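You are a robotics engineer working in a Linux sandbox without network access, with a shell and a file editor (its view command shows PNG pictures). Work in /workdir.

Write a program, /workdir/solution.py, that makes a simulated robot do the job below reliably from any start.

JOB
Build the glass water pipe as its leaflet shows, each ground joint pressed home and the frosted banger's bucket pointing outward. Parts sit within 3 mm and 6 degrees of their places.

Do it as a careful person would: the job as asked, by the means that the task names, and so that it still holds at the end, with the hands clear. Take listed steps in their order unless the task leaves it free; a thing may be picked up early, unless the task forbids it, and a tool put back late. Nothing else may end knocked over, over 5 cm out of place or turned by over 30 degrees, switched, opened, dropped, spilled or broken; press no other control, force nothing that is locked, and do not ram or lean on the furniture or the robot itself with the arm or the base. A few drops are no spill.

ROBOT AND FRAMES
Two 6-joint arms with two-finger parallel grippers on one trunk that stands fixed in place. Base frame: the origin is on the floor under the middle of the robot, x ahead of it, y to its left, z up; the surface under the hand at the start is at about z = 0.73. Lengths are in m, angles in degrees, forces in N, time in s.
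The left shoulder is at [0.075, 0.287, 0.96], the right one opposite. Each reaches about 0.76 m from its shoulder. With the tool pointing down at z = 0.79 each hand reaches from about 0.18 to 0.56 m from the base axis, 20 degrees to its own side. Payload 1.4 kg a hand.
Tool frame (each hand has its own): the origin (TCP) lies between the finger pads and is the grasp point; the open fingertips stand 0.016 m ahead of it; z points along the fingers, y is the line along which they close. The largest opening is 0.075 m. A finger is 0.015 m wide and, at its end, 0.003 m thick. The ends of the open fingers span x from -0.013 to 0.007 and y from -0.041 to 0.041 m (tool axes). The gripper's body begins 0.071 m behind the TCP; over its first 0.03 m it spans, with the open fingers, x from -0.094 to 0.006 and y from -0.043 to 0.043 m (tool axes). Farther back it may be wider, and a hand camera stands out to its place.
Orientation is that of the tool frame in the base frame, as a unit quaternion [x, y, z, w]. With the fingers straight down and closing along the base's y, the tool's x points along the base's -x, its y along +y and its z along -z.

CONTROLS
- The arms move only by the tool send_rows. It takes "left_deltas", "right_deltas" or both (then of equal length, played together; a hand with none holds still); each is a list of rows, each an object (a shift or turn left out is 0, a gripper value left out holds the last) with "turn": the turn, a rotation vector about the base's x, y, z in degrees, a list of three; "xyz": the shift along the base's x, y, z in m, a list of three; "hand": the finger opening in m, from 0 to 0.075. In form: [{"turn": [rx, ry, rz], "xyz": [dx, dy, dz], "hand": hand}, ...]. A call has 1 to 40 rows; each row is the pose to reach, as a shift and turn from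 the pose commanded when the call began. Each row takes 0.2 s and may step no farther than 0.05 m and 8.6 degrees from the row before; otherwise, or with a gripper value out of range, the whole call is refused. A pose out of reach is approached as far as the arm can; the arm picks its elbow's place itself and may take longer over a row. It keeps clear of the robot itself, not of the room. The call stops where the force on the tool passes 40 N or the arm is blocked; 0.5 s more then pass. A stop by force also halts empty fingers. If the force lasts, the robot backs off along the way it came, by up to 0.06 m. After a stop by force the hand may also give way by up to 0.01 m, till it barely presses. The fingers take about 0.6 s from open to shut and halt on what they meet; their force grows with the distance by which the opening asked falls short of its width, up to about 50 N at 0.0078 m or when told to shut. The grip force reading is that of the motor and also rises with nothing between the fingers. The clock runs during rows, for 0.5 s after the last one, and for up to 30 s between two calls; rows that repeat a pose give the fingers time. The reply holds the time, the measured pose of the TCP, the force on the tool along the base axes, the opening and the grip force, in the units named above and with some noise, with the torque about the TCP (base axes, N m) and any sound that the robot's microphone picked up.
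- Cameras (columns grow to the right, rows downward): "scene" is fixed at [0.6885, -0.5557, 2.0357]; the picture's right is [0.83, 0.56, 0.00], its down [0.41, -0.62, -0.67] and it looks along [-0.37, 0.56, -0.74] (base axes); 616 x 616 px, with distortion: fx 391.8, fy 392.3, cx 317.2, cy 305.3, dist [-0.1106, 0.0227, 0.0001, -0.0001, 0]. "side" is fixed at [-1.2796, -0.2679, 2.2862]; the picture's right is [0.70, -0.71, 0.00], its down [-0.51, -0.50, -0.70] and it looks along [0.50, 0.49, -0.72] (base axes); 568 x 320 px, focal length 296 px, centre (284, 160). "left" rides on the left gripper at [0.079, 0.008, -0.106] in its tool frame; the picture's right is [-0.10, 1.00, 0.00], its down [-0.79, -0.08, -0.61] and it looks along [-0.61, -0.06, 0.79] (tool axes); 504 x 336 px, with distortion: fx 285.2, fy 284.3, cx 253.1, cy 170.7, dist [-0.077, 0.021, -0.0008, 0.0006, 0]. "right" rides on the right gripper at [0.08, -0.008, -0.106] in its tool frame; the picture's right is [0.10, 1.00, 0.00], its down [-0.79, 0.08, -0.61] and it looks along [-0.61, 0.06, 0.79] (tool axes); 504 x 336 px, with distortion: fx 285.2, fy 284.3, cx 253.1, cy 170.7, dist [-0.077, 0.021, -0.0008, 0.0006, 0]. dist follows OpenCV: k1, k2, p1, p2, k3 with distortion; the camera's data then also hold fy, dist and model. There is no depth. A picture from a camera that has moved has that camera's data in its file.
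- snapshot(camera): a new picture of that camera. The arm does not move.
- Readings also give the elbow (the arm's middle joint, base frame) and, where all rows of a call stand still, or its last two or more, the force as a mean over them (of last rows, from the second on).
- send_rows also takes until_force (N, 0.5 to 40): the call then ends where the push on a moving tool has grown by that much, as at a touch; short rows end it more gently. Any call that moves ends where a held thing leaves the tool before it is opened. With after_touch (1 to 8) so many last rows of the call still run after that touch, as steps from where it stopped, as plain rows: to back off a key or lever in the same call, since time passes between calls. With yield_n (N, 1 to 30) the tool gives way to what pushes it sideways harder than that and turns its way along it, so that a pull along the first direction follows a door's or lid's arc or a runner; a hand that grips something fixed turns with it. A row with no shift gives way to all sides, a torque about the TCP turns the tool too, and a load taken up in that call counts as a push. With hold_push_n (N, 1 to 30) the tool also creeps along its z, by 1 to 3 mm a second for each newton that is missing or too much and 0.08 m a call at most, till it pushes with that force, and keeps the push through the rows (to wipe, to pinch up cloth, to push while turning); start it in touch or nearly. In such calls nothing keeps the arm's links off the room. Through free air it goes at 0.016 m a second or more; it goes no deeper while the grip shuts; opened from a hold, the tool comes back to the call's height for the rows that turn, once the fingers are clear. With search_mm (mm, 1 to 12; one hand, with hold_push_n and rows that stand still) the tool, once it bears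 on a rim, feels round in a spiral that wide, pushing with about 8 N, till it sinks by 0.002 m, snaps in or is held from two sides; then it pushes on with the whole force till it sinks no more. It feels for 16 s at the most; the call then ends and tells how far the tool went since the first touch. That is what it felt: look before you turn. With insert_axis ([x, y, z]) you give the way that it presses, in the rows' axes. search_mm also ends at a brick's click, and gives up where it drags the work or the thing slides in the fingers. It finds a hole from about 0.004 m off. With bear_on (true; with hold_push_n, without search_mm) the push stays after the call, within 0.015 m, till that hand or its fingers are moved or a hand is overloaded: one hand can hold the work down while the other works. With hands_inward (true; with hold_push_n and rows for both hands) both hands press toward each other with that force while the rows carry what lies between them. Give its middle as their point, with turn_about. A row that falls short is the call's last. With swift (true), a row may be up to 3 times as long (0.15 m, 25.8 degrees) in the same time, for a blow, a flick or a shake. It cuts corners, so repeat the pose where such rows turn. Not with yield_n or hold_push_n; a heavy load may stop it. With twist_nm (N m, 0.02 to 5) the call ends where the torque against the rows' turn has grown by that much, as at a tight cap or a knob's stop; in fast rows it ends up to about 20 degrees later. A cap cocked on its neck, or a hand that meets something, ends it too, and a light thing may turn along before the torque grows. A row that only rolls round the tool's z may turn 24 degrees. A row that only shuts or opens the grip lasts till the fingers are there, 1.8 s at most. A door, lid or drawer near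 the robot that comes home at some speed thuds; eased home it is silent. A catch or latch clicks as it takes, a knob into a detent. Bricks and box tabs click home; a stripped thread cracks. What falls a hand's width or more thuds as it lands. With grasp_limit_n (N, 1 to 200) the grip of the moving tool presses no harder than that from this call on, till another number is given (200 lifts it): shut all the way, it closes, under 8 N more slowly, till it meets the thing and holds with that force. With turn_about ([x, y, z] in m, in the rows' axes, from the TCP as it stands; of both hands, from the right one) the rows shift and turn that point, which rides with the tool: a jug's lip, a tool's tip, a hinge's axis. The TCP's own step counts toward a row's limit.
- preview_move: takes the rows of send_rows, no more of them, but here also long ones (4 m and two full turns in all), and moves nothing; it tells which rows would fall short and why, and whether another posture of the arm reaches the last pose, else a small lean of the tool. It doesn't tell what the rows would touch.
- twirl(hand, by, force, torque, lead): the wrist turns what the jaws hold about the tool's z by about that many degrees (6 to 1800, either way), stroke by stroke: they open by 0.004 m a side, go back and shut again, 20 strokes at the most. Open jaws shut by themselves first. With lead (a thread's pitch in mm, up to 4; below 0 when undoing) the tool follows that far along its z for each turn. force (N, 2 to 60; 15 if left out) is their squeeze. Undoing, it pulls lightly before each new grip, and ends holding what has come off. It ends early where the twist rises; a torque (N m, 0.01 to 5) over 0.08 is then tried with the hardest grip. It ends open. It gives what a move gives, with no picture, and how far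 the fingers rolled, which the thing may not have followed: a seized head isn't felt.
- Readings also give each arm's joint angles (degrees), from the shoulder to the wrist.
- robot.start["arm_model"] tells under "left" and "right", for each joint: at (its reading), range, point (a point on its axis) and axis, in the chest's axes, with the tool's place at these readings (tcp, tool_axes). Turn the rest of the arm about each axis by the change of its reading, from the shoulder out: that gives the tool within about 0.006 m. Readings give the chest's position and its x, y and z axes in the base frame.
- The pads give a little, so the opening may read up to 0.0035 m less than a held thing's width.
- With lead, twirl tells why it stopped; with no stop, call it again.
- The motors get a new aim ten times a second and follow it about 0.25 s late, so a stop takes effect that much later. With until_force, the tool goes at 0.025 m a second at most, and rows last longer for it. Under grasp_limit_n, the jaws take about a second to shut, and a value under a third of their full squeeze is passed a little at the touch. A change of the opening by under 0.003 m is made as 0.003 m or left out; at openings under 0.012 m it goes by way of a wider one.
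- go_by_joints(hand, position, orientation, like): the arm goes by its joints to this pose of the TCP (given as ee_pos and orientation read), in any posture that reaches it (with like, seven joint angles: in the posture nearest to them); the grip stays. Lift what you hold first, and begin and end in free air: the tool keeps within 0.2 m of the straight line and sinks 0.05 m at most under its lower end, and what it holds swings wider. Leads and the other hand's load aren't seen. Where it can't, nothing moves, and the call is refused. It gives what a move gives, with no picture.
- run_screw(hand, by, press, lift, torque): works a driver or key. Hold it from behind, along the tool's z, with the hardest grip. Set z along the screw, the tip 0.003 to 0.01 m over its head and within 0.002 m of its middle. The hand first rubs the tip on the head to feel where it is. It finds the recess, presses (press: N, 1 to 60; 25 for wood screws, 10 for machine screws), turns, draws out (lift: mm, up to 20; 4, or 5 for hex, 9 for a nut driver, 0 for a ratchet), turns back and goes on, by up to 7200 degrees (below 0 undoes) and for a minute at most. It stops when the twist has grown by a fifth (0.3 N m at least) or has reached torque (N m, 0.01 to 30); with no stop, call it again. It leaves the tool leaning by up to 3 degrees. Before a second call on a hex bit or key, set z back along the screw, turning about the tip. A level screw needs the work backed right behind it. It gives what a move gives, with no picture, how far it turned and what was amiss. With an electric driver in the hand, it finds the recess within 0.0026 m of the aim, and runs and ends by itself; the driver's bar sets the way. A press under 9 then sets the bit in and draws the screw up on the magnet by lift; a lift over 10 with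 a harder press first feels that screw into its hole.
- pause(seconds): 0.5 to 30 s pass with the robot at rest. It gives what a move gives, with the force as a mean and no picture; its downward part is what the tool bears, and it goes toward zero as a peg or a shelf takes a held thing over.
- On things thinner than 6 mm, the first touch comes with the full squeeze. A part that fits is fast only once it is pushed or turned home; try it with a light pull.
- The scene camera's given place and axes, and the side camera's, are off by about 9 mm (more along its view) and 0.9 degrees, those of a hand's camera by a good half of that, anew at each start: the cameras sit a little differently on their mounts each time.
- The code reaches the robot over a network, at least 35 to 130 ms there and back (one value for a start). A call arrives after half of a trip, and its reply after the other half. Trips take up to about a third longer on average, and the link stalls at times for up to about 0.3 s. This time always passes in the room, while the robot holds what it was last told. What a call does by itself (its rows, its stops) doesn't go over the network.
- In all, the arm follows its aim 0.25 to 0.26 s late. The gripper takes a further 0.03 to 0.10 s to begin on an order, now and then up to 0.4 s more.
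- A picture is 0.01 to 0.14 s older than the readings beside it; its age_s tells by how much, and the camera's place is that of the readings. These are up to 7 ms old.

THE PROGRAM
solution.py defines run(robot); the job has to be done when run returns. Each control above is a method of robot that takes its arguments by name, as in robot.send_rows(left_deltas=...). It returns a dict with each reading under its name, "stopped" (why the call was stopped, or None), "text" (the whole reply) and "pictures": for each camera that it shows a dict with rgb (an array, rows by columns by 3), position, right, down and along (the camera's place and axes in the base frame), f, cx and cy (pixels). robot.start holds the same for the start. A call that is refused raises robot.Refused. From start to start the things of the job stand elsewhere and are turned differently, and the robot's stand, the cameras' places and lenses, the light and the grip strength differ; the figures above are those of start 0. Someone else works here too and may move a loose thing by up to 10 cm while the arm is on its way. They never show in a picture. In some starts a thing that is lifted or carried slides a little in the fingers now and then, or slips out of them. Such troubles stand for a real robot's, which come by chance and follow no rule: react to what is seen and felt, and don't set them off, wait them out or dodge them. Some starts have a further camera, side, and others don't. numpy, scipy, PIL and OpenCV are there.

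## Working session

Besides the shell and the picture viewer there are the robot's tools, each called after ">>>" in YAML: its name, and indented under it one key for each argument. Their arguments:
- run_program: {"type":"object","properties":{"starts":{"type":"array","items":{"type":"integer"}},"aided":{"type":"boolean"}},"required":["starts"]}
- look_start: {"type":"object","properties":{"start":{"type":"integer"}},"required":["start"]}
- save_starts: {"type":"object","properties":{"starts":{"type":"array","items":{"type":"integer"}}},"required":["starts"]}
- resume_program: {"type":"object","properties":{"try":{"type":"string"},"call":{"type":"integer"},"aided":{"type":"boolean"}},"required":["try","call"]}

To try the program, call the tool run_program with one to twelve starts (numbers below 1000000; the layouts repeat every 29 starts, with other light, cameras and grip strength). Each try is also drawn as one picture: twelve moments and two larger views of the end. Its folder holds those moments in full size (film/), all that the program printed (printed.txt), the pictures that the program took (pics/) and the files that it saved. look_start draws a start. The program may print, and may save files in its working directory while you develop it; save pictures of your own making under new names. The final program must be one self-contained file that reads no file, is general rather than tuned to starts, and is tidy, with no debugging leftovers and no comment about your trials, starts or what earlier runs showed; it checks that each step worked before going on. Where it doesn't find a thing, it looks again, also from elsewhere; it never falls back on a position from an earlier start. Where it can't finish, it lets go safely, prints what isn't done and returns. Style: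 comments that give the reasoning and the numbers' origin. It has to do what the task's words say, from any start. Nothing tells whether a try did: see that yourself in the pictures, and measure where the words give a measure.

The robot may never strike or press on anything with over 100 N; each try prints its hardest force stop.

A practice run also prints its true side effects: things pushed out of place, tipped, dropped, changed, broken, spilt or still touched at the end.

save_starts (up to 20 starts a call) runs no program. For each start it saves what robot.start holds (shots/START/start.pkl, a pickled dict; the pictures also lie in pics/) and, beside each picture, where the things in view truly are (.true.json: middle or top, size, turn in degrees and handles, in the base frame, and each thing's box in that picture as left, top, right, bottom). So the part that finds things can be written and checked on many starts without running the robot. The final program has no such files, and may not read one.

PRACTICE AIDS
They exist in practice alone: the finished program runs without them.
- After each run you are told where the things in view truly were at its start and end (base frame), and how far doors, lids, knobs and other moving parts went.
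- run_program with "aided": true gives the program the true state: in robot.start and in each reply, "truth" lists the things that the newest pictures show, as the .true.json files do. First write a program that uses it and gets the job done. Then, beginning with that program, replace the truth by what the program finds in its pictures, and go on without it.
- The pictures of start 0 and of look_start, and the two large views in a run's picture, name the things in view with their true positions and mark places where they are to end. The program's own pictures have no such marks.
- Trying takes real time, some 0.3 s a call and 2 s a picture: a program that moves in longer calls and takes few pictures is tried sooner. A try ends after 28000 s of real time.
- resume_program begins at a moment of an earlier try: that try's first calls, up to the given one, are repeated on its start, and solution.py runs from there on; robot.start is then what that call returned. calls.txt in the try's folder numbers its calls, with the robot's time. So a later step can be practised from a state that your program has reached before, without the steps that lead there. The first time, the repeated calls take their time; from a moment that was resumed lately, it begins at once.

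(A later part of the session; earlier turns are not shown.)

View /tmp/a.png

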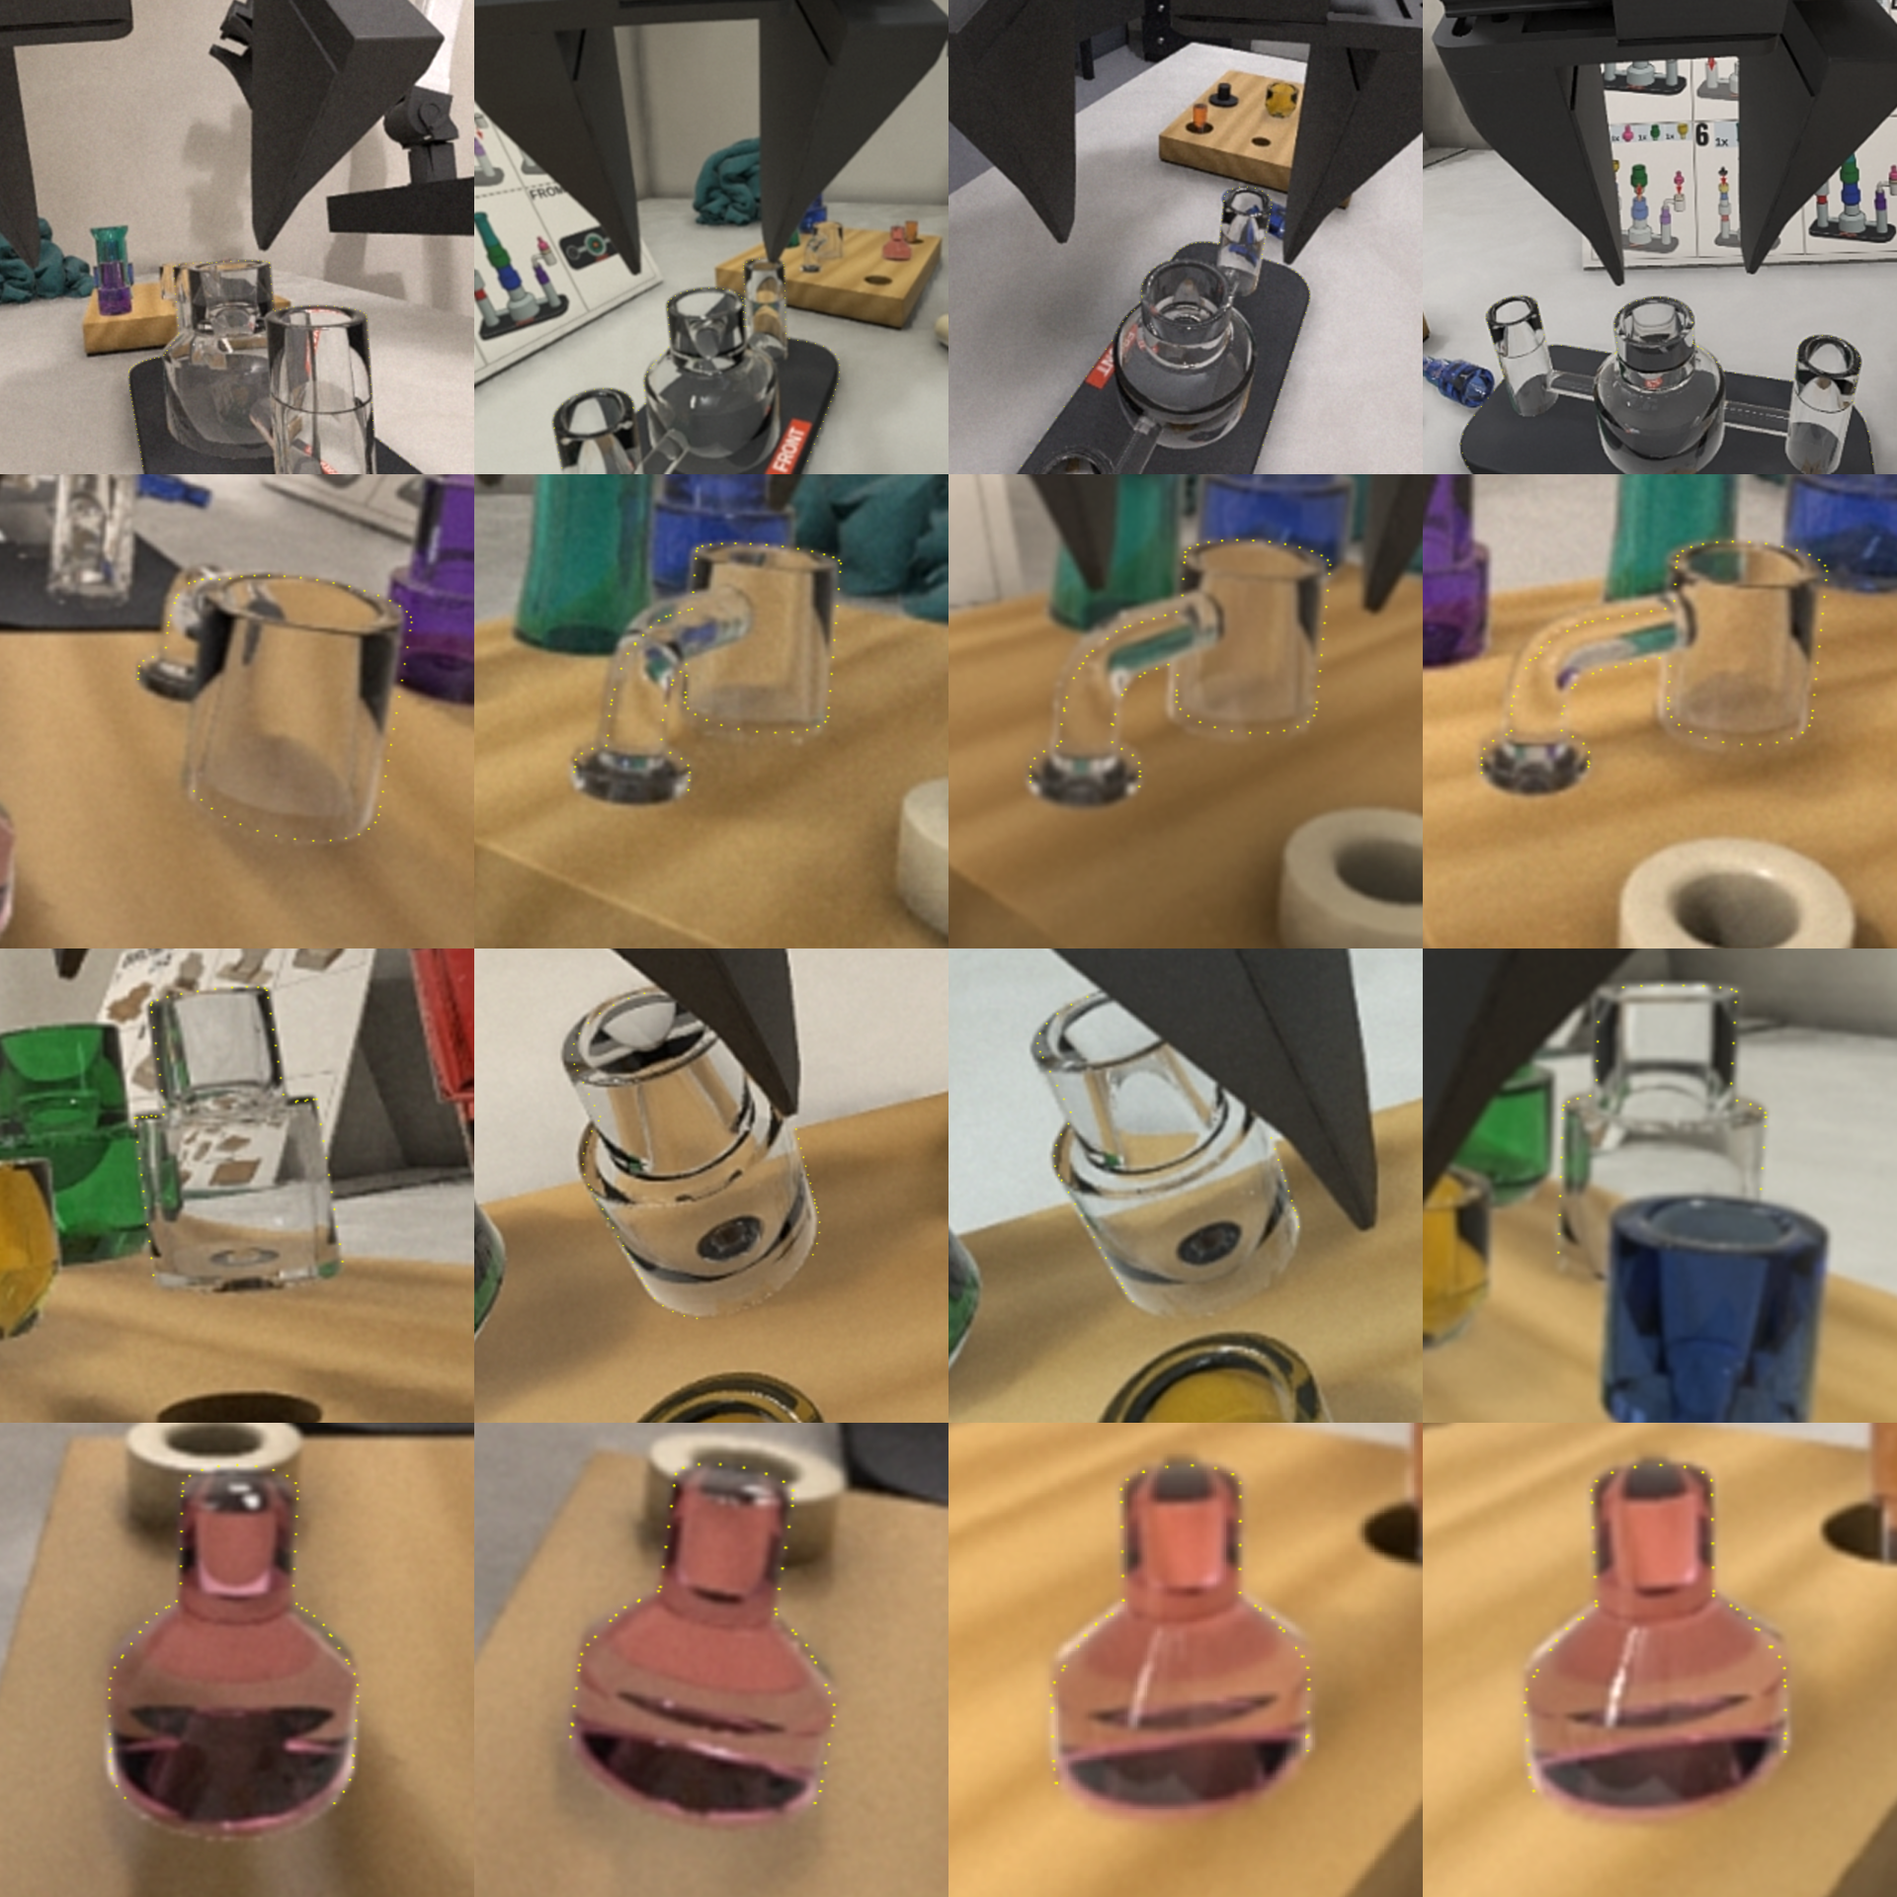

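```bash
cd /workdir; cat > /tmp/b.py <<'E'
from devload import *
R=load('012_start17');T={}
for e in R['rec'][-60:]:
    for t in e['r'].get('truth') or []: T[t['name']+(str(t['centre'][2]>.85) if 'diff' in t['name'] else '')]=t
b=T['pipe base'];P=upright((*b['centre'][:2],.73),(b['yaw']+90)*DEG)
for n,t in T.items(): print(n,np.round(carry(inverse(P),t['centre'])*1e3,1),t['size'],t['yaw'],t.get('foot_top_z'))
o=[]
for f in glob.glob('data/01[45]_*.pkl'):
    D=load(f);T={t['name']:t for e in D for t in e['truth']};r=T['second bamboo rack'];P=upright((*r['centre'][:2],.73),(r['yaw']+90)*DEG)
    if T['frosted banger']['tilt']==0:o.append(carry(inverse(P),T['frosted banger']['centre'])*1e3)
print(np.mean(o,0),np.std(o,0))
E
python3 /tmp/b.py; python3 shapecheck.py "blue chamber" "straight mouthpiece" "round bowl" "bowl lid"
```

```text
honeycomb diffuserFalse [ 0.9  0.3 80. ] [0.026, 0.026, 0.047] -139.0 [0.787, 0.834]
honeycomb diffuserTrue [  0.9   0.3 141. ] [0.026, 0.026, 0.047] -40.0 [0.847, 0.894]
banger liner [  -1. -123.  151.] [0.03, 0.03, 0.037] 30.0 [0.862, 0.899]
bubble cap [-1.000e-01 -1.227e+02  1.810e+02] [0.027, 0.027, 0.04] -69.0 [0.891, 0.931]
bowl lid [2.00e-01 7.94e+01 2.20e+02] [0.032, 0.032, 0.027] -118.0 [0.937, 0.964]
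long downstem [ 0.8 80.6 63. ] [0.024, 0.024, 0.081] -129.0 [0.752, 0.833]
reclaim catcher [ -0.2 -79.4  91. ] [0.03, 0.03, 0.067] -110.0 [0.787, 0.854]
blue chamber [  0.   0. 105.] [0.049, 0.047, 0.081] -9.0 [0.794, 0.875]
small ash catcher [  0.8  80.6 122. ] [0.038, 0.038, 0.079] -119.0 [0.812, 0.891]
frosted banger [  -0.2 -103.7  131. ] [0.069, 0.03, 0.055] -109.0 [0.833, 0.888]
short downstem [  0.8  80.6 154. ] [0.024, 0.024, 0.065] -109.0 [0.852, 0.917]
green chamber [  0.   0. 165.] [0.049, 0.047, 0.081] -139.0 [0.854, 0.935]
round bowl [  0.8  80.6 190. ] [0.032, 0.032, 0.049] -127.0 [0.896, 0.945]
straight mouthpiece [  0.   0. 234.] [0.041, 0.039, 0.099] -60.0 [0.915, 1.014]
pipe base [ 0.  0. 42.] [0.22, 0.096, 0.085] -109.0 [0.73, 0.815]
first bamboo rack [-145.9  304.1   14. ] [0.2, 0.18, 0.029] -87.0 [0.73, 0.759]
second bamboo rack [  72.  -215.3   14. ] [0.2, 0.18, 0.029] -85.0 [0.73, 0.759]
pipe leaflet [257.6  78.1 133. ] [0.42, 0.193, 0.265] -71.0 [0.73, 0.995]
[ 0.1239451  43.46259333 35.        ] [3.44065414e-01 5.34700241e-01 3.28185632e-14]
```

View /tmp/a.png

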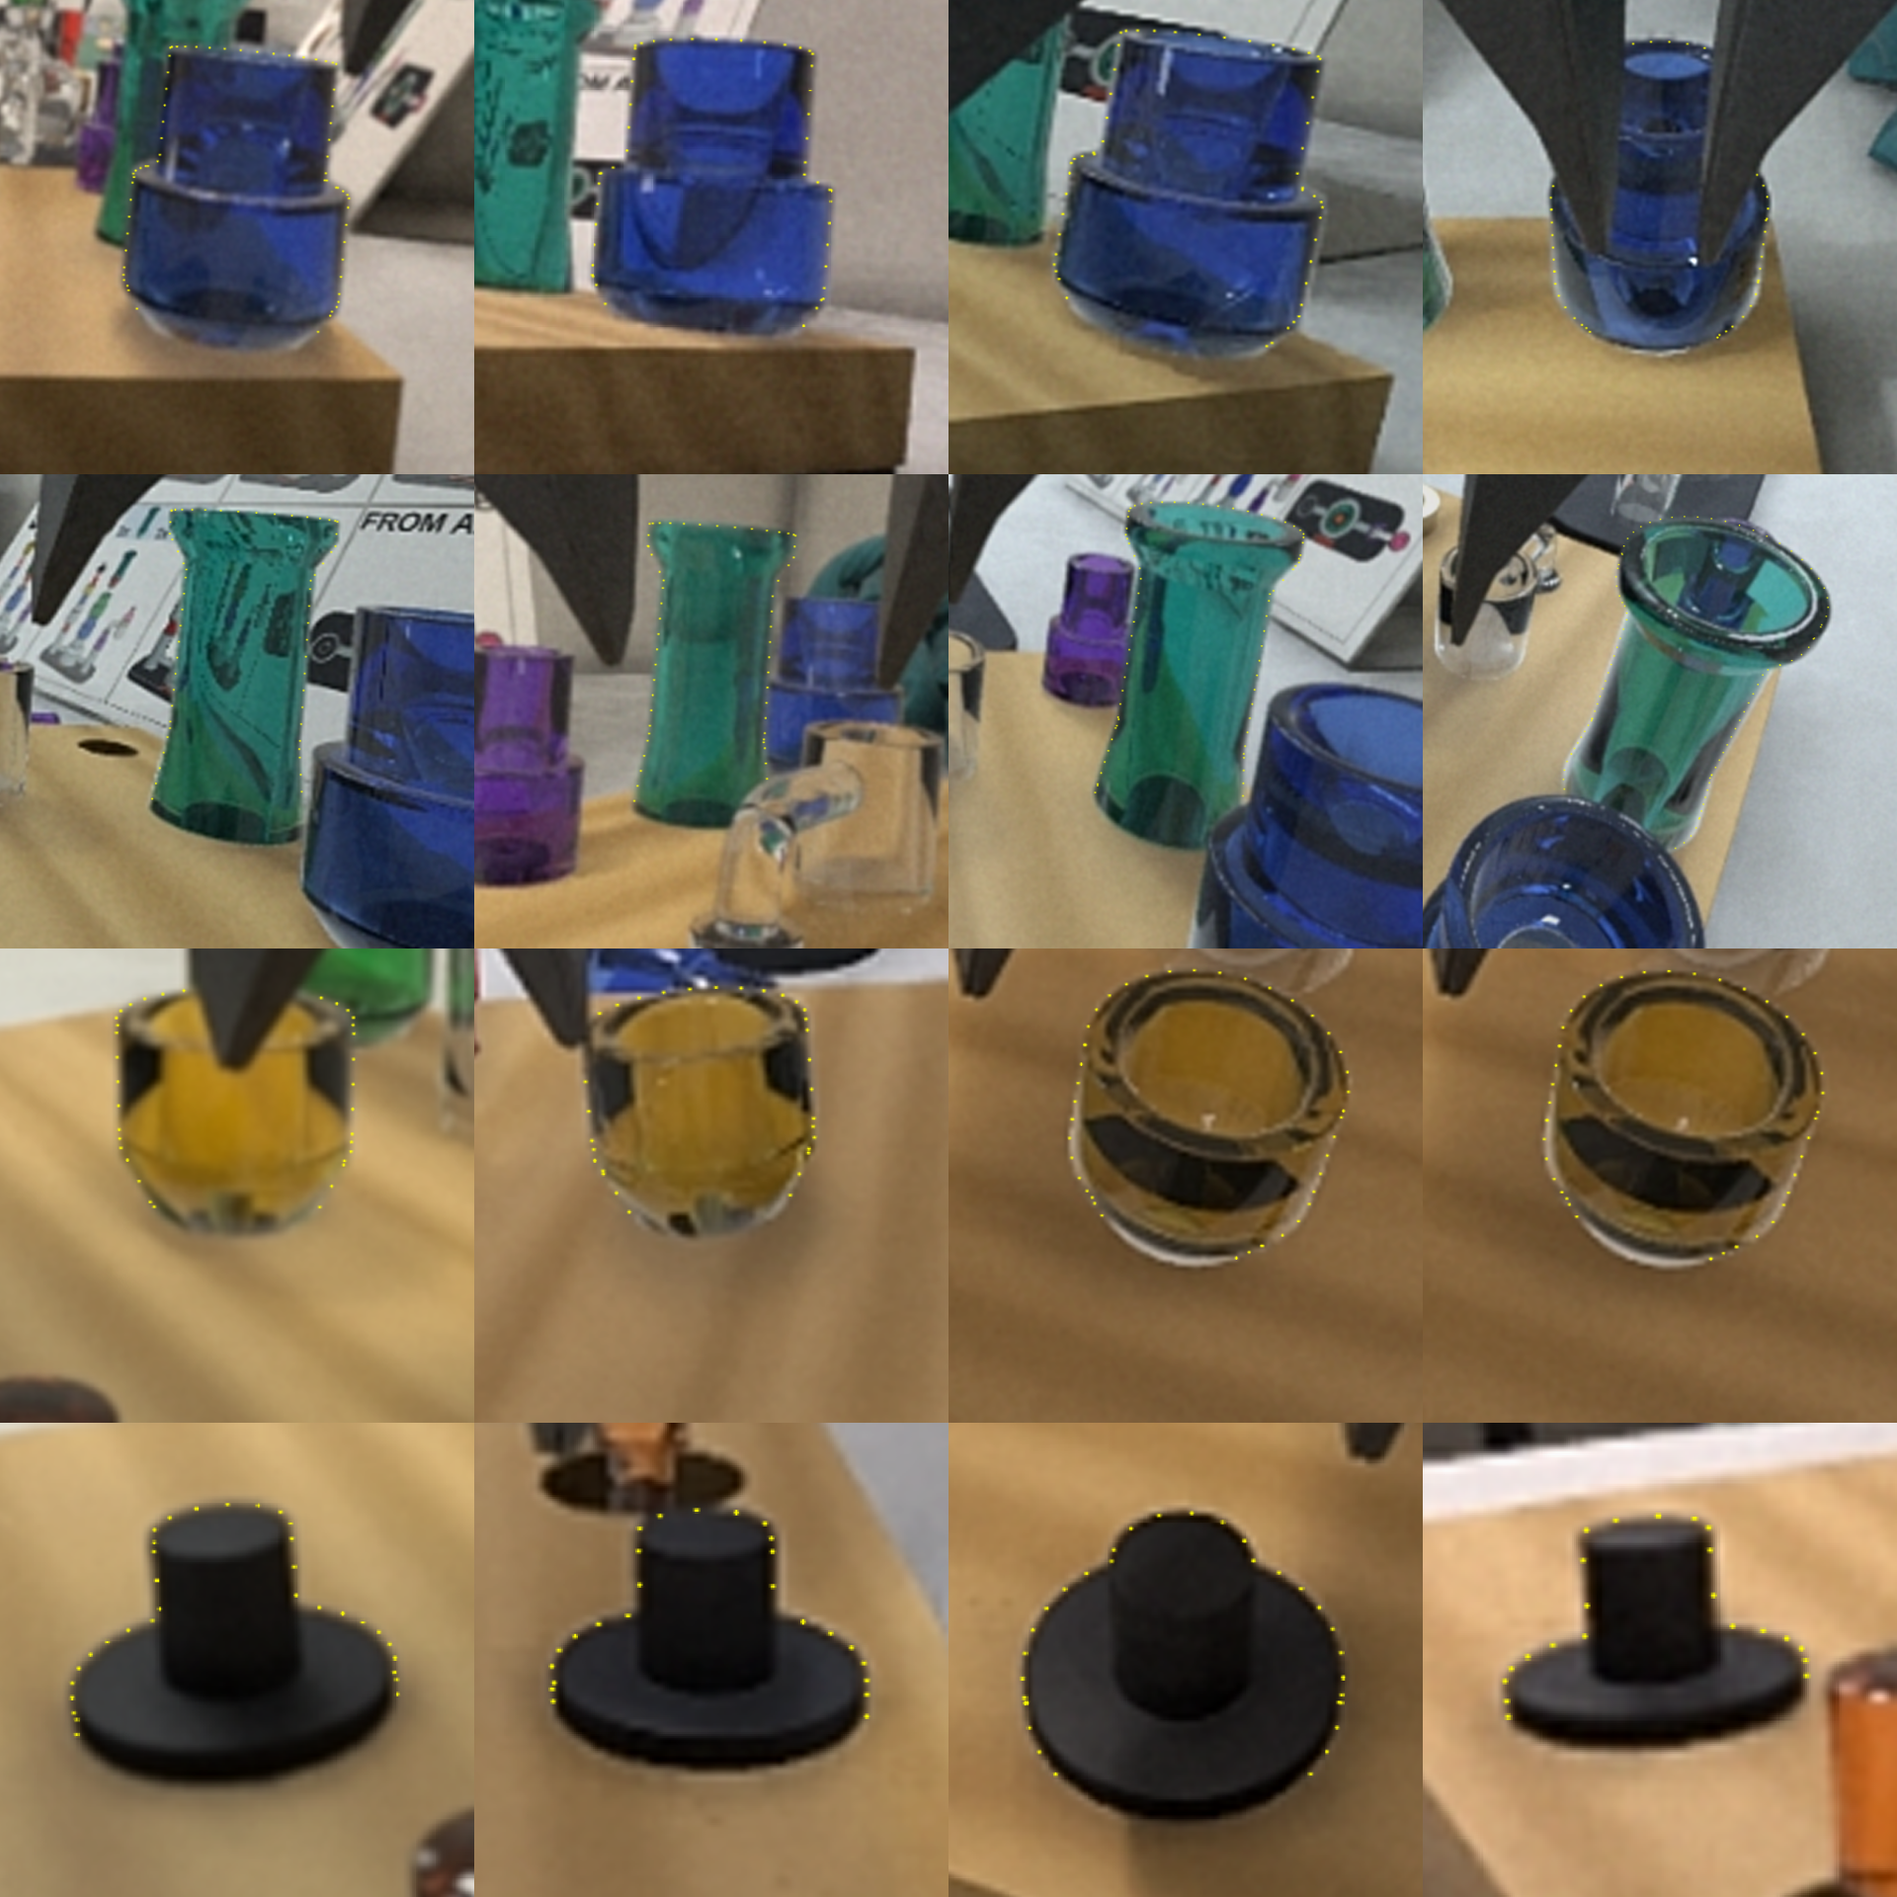

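```bash
cd /workdir; ls; ls src; wc -l src/*; cat mk.sh; ls data runs
```

```text
c1.py
classic.py
data
devload.py
devrec.py
devsetup.py
devtruth.py
e8.py
fing.pkl
mk.sh
mont.py
old
pics
py
runs
s10.pkl
shapecheck.py
shots
show_truth.py
solution.py
solve1.py
src
start0
00_head.py
10_math.py
20_kin.py
30_solids.py
40_kit.py
50_world.py
55_plan.py
60_motion.py
    7 src/00_head.py
  107 src/10_math.py
   72 src/20_kin.py
  136 src/30_solids.py
   60 src/40_kit.py
  336 src/50_world.py
  280 src/55_plan.py
  109 src/60_motion.py
 1107 total
#!/bin/bash
# development build: library + recorder + a script
cat src/[0-6]*.py classic.py devrec.py "$@" > solution.py; python3 -c "import ast;ast.parse(open('solution.py').read())"
data:
014_start1.pkl
014_start5.pkl
015_start29.pkl
015_start33.pkl
015_start35.pkl
015_start36.pkl
015_start40.pkl
015_start41.pkl
015_start42.pkl
015_start43.pkl
015_start44.pkl
015_start48.pkl
015_start50.pkl
015_start51.pkl

runs:
002_start1
004_start0
005_start10
006_start10
007_start10
007_start2
007_start4
007_start5
007_start6
007_start9
008_start2
009_start10
010_start10
010_start17
010_start27
010_start3
011_start2
011_start31
012_start17
012_start3
013_start2
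014_start1
014_start5
015_start29
015_start33
015_start35
015_start36
015_start40
015_start41
015_start42
015_start43
015_start44
015_start48
015_start50
015_start51
```

```bash
cd /workdir; cat src/00_head.py src/10_math.py src/20_kin.py src/30_solids.py
```

```text
"""Builds the stacking glass water pipe."""
import cv2
import numpy as np
from scipy.sparse.csgraph import dijkstra
from scipy.spatial import ConvexHull
from scipy.spatial.transform import Rotation

# ----------------------------------------------------------------------------- rigid motions
# A pose is a 4 x 4 matrix. Most helpers also take stacks of them, for the planner's sake.

UP = np.array([0.0, 0.0, 1.0])
MM = 1e-3
DEG = np.pi / 180


def length(v):
    return np.linalg.norm(v, axis=-1)


def unit(v):
    return v / (length(v)[..., None] + 1e-12)


def skew(v):
    return np.array([[0, -v[2], v[1]], [v[2], 0, -v[0]], [-v[1], v[0], 0]])


def turn(rotvec):
    """Rotation matrix of a rotation vector in radians."""
    rotvec = np.array(rotvec, float)
    return Rotation.from_rotvec(rotvec.reshape(-1, 3)).as_matrix().reshape(rotvec.shape + (3,))


def rotvec_of(matrix):
    return Rotation.from_matrix(matrix).as_rotvec()


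def frame(place=(0, 0, 0), axes=np.eye(3)):
    pose = np.zeros(np.broadcast_shapes(np.shape(place)[:-1], np.shape(axes)[:-2]) + (4, 4))
    pose[..., :3, :3], pose[..., :3, 3], pose[..., 3, 3] = axes, place, 1
    return pose


def upright(place, yaw=0.0):
    return frame(place, turn(np.multiply.outer(yaw, UP)))


def shifted(pose, by):
    return frame(pose[..., :3, 3] + by, pose[..., :3, :3])


def inverse(pose):
    back = pose[..., :3, :3].swapaxes(-1, -2)
    return frame(-(back @ pose[..., :3, 3:])[..., 0], back)


def carry(pose, points):
    """Points given in a pose's frame, seen from outside it."""
    moved = np.asarray(points) @ pose[..., :3, :3].swapaxes(-1, -2)
    return moved + (pose[:, None, :3, 3] if pose.ndim == moved.ndim == 3 else pose[..., :3, 3])


def nudge(step):
    """The small motion with this shift and rotation vector."""
    return frame(step[:3], turn(step[3:]))


def adjoint(pose):
    """Maps a small motion in a frame's own axes to the same motion about the world's origin."""
    out = np.zeros((6, 6))
    out[:3, :3] = out[3:, 3:] = pose[:3, :3]
    out[:3, 3:] = skew(pose[:3, 3]) @ pose[:3, :3]
    return out


def between(a, b):
    """Shift and rotation vector, in the world's axes, that lead from pose a to pose b."""
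    return (b - a)[:3, 3], rotvec_of(b[:3, :3] @ a[:3, :3].T)


def moved_by(pose, shift, rotvec):
    return frame(pose[:3, 3] + shift, turn(rotvec) @ pose[:3, :3])


def angle_between(a, b):
    return np.arccos(np.clip((unit(a) * unit(b)).sum(-1), -1, 1))


def swing(a, b):
    """The shortest rotation that takes direction a to direction b."""
    axis = np.cross(a, b)
    if length(axis) < 1e-9:
        axis = np.cross(a, [0.36, 0.48, 0.8]) * 1e-9
    return turn(unit(axis * 1e6) * np.arctan2(length(axis), a @ b))


def heading(v):
    return np.arctan2(v[..., 1], v[..., 0])


def wrapped(angle):
    return (angle + np.pi) % (2 * np.pi) - np.pi


def tool_axes(yaw, pitch):
    """Fingers closing level, pointing along this heading, pitched this far forward of straight down."""
    return turn(np.multiply.outer(yaw, UP)) @ turn(np.multiply.outer(np.pi - pitch, (0, 1, 0)))


def combinations(*choices):
    """Every combination of these values, one flat array for each."""
    return [values.ravel() for values in np.meshgrid(*choices, indexing="ij")]


# ----------------------------------------------------------------------------- the arms
# Joint ranges and link lengths are those of robot.start["arm_model"], turned back to zero angles.
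# side is 1 for the left arm and -1 for the right one, its mirror image.

JOINT_LOW = np.array([-148, -88, 2, -88, 2, -118]) * DEG
JOINT_HIGH = np.array([173, 118, 175, 88, 178, 118]) * DEG
ELBOW_STRAIGHT = np.arctan2(0.06, 0.245)
UPPER_ARM, FOREARM, WRIST_LINK, TOOL_LENGTH, TOOL_OFFSET = 0.264, np.hypot(0.06, 0.245), 0.074, 0.1663, 0.044
SHOULDER = {side: np.array([0.06, 0.3 * side, 0.96]) for side in (1, -1)}


def arm_plane(yaw):
    """The level directions along and across the upright plane in which the arm folds."""
    c, s = np.cos(yaw), np.sin(yaw)
    return np.stack([c, s, 0 * c], -1), np.stack([-s, c, 0 * c], -1)


def leaning(angle, first, second):
    return np.cos(angle)[..., None] * first + np.sin(angle)[..., None] * second


def forward(side, q):
    """Tool pose, and a point on each joint's axis with its direction."""
    q1, q2, q3, q4, q5, q6 = np.moveaxis(q, -1, 0)
    out, across = arm_plane(-side * q1)
    link, hinge = leaning(q2 + q3 + q4, UP, out), leaning(q2 + q3 + q4, out, -UP)
    z = leaning(q5, -side * across, link)
    x = leaning(-side * q6, hinge, np.cross(z, hinge))
    shoulder = SHOULDER[side] + 0.02 * out
    elbow = shoulder + UPPER_ARM * leaning(q2, UP, out)
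    fourth = elbow + FOREARM * leaning(q2 + q3 - ELBOW_STRAIGHT, UP, out)
    wrist = fourth + WRIST_LINK * link
    tool = frame(wrist + TOOL_OFFSET * x + TOOL_LENGTH * z, np.stack([x, np.cross(z, x), z], -1))
    points = np.stack([shoulder - 0.02 * out, shoulder, elbow, fourth, wrist, wrist + 0.035 * z], -2)
    return tool, points, np.stack([0 * out - side * UP, across, across, across, -side * hinge, -side * z], -2)


def joints_for(side, pose):
    """Joint angles, elbow up, for a tool pose; out of reach the elbow comes out overstretched."""
    x, z = pose[..., :3, 0], pose[..., :3, 2]
    wrist = pose[..., :3, 3] - TOOL_OFFSET * x - TOOL_LENGTH * z - SHOULDER[side]
    out, across = arm_plane(heading(wrist))
    lean = np.arctan2((z * out).sum(-1), z[..., 2]) % (2 * np.pi)
    reach = (wrist * out).sum(-1) - WRIST_LINK * np.sin(lean) - 0.02
    rise = wrist[..., 2] - WRIST_LINK * np.cos(lean)
    cosine = (reach ** 2 + rise ** 2 - UPPER_ARM ** 2 - FOREARM ** 2) / (2 * UPPER_ARM * FOREARM)
    bend = np.where(cosine <= 1, np.arccos(np.clip(cosine, -1, 1)), 1 - cosine)
    q2 = np.arctan2(reach, rise) - np.arctan2(FOREARM * np.sin(bend), UPPER_ARM + FOREARM * np.cos(bend))
    q3 = bend + ELBOW_STRAIGHT
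    hinge = leaning(lean, out, -UP)
    roll = np.arctan2((x * np.cross(z, hinge)).sum(-1), (x * hinge).sum(-1))
    return np.stack([-side * heading(wrist), q2, q3, lean - q2 - q3, angle_between(z, -side * across), -side * roll], -1)


def joint_margin(q):
    """How far, as an angle, the nearest joint is from its stop. The elbow counts half from straight,
    where a few degrees give next to no further reach, and stops short of folding onto the trunk.
    The fifth joint keeps away from its ends, where the fourth and sixth line up."""
    elbow, fifth = q[..., 2], q[..., 4]
    return np.minimum.reduce([np.minimum(q - JOINT_LOW, JOINT_HIGH - q).min(-1), 150 * DEG - elbow,
                              (elbow - ELBOW_STRAIGHT) / 2 - 5 * DEG, 75 * DEG - abs(fifth - 90 * DEG)])


def gravity_torques(tool, points, axes):
    """Rough torque of the arm's own weight on each joint; only its course over the postures matters."""
    middles = [(points[1] + points[2]) / 2, (points[2] + points[3]) / 2, points[4], points[5],
               carry(tool, (-0.04, 0, -0.1))]
    masses = np.array([1.3, 1.0, 0.45, 0.4, 0.7])
    moments = [masses[max(j - 1, 0):] @ (middles[max(j - 1, 0):] - points[j]) for j in range(6)]
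    return 9.81 * (np.cross(moments, -UP) * axes).sum(1)


# ----------------------------------------------------------------------------- solids
# Each solid can give its outline as seen from a place, the distance along rays to it and the
# clearance of points from it. All three work in the solid's own frame.

class Lathe:
    """Solid of revolution about z, from (height, radius) pairs in mm."""

    def __init__(self, look, profile, pose=None):
        self.look, self.pose = look, frame() if pose is None else pose
        self.z, self.r = (np.array(profile, float) * MM).T
        sloped = np.flatnonzero(np.diff(self.z) > 1e-6)
        self.z0, self.z1, self.r0 = self.z[sloped], self.z[sloped + 1], self.r[sloped]
        self.slope = (self.r[sloped + 1] - self.r0) / (self.z1 - self.z0)
        self.middle = UP * (self.z[0] + self.z[-1]) / 2
        self.radius = np.hypot(self.z - self.middle[2], self.r).max()

    def skin(self):
        """Rings of points over the surface, some 10 mm apart, one of each ring on the x axis."""
        way = np.r_[0, np.cumsum(np.hypot(np.diff(self.z), np.diff(self.r)))]
        stops = np.unique(np.concatenate([np.linspace(a, b, 2 + int((b - a) / 0.012)) for a, b in zip(way, way[1:])]))
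        stops, angles = combinations(stops, np.arange(8) * np.pi / 4)
        r = np.interp(stops, way, self.r)
        return np.c_[r * np.cos(angles), r * np.sin(angles), np.interp(stops, way, self.z)]

    def outline(self, eye, spacing):
        """Points that may lie on the outline, with the outline's direction and an outward direction."""
        cosine = (self.r0 + self.slope * (eye[2] - self.z0)) / max(np.hypot(*eye[:2]), 1e-9)
        rows = []
        for z0, z1, r0, slope, c in zip(self.z0, self.z1, self.r0, self.slope, cosine):
            count = int(round(np.hypot(1, slope) * (z1 - z0) / spacing))
            for sign in (-1, 1) if abs(c) < 1 and count else ():
                dz = (np.arange(count) + 0.5) / count * (z1 - z0)
                rows.append(np.broadcast_arrays(z0 + dz, r0 + slope * dz, heading(eye) + sign * np.arccos(c), slope, 0))
        for z, r in zip(self.z, self.r):
            count = max(int(2 * np.pi * r / spacing), 6)
            rows.append(np.broadcast_arrays(z, r, (np.arange(count) + 0.5) * 2 * np.pi / count, 0, 1))
        z, r, angle, slope, is_rim = np.concatenate(rows, 1)
        c, s = np.cos(angle), np.sin(angle)
        along = np.where(is_rim[:, None] > 0, np.c_[-s, c, 0 * c], np.c_[slope * c, slope * s, 1 + 0 * c])
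        points = np.c_[r * c, r * s, z]
        # A rim seen edge on has no outside of its own, so outward also means away from the middle.
        return points, along, np.c_[c, s, is_rim * np.sign(z - self.middle[2]) * 0.02]

    def hit(self, eye, rays):
        dz = np.where(abs(rays[:, 2:]) < 1e-9, 1e-9, rays[:, 2:])
        ta, tb = (self.z0 - eye[2]) / dz, (self.z1 - eye[2]) / dz
        enter, leave = np.minimum(ta, tb), np.maximum(ta, tb)
        r_eye, r_rate = self.r0 + self.slope * (eye[2] - self.z0), self.slope * dz
        a = (rays[:, :2] ** 2).sum(1)[:, None] - r_rate ** 2
        b = (rays[:, :2] @ eye[:2])[:, None] - r_eye * r_rate
        c = eye[:2] @ eye[:2] - r_eye ** 2
        square = b * b - a * c
        wall = (-b - np.sqrt(np.maximum(square, 0))) / np.where(abs(a) < 1e-12, 1e-12, a)
        t = np.where((a * enter + 2 * b) * enter + c < 0, enter,
                     np.where((square > 0) & (wall > enter) & (wall < leave), wall, np.inf))
        return np.where(t > 0, t, np.inf).min(1)

    def clearance(self, points):
        z = points[:, 2:]
        nearest = np.clip(z, self.z0, self.z1)
        beside = np.hypot(points[:, :1], points[:, 1:2]) - self.r0 - self.slope * (nearest - self.z0)
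        return np.where(z == nearest, beside, np.hypot(np.maximum(beside, 0), z - nearest)).min(1)


class Block:
    """Convex hull of corner points in mm."""

    def __init__(self, look, corners, pose=None):
        self.look, self.pose = look, frame() if pose is None else pose
        self.corners = np.array(corners, float) * MM
        hull = ConvexHull(self.corners)
        self.planes = np.unique(hull.equations.round(7), axis=0)
        self.middle = (self.corners.min(0) + self.corners.max(0)) / 2
        self.radius = length(self.corners - self.middle).max()
        edges = [(np.delete(hull.simplices[f], k), hull.equations[[f, g]]) for f in range(hull.nsimplex)
                 for k, g in enumerate(hull.neighbors[f]) if f < g]
        self.ends = self.corners[np.array([edge[0] for edge in edges])]
        self.faces = np.array([edge[1] for edge in edges])

    def skin(self):
        return self.corners

    def outline(self, eye, spacing):
        facing = self.faces @ np.append(eye, 1) > 0
        edges = np.flatnonzero(facing[:, 0] != facing[:, 1])
        along = self.ends[edges, 1] - self.ends[edges, 0]
        counts = np.ceil(length(along) / spacing).astype(int)
        which = np.repeat(np.arange(len(edges)), counts)
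        share = (np.arange(len(which)) - (np.cumsum(counts) - counts)[which] + 0.5) / counts[which]
        points = self.ends[edges[which], 0] + share[:, None] * along[which]
        return points, unit(along[which]), self.faces[edges[which], :, :3].sum(1)

    def hit(self, eye, rays):
        rate = rays @ self.planes[:, :3].T
        t = -(self.planes @ np.append(eye, 1)) / np.where(abs(rate) < 1e-12, 1e-12, rate)
        enter, leave = np.where(rate < 0, t, -np.inf).max(1), np.where(rate >= 0, t, np.inf).min(1)
        return np.where((enter < leave) & (enter > 0), enter, np.inf)

    def clearance(self, points):
        return (points @ self.planes[:, :3].T + self.planes[:, 3]).max(1)


def box(look, xs, ys, zs):
    return Block(look, [(x, y, z) for x in xs for y in ys for z in zs])


def rod(look, start, end, radius):
    start, end = np.array(start, float), np.array(end, float)
    return Lathe(look, [(0, radius), (length(end - start), radius)], frame(start * MM, swing(UP, unit(end - start))))


def first_hit(solids, pose, eye, rays):
    """Distance along each unit ray from eye to these solids, which stand at pose."""
    nearest = np.full(len(rays), np.inf)
    for solid in solids:
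        back = inverse(pose @ solid.pose)
        origin, local = carry(back, eye), rays @ back[:3, :3].T
        toward = solid.middle - origin
        near = np.flatnonzero(toward @ toward - np.maximum(local @ toward, 0) ** 2 < solid.radius ** 2)
        if len(near):
            nearest[near] = np.minimum(nearest[near], solid.hit(origin, local[near]))
    return nearest


def clearance_from(solids, pose, points, enough=0.08):
    """Distance of each point from these solids, which stand at pose, not counted beyond enough."""
    nearest, squares = np.full(len(points), enough), np.einsum("ij,ij->i", points, points)
    for solid in solids:
        place = pose @ solid.pose
        middle = carry(place, solid.middle)
        near = np.flatnonzero(squares - points @ (2 * middle) < (solid.radius + enough) ** 2 - middle @ middle)
        if len(near):
            nearest[near] = np.minimum(nearest[near], solid.clearance(carry(inverse(place), points[near])))
    return nearest
```

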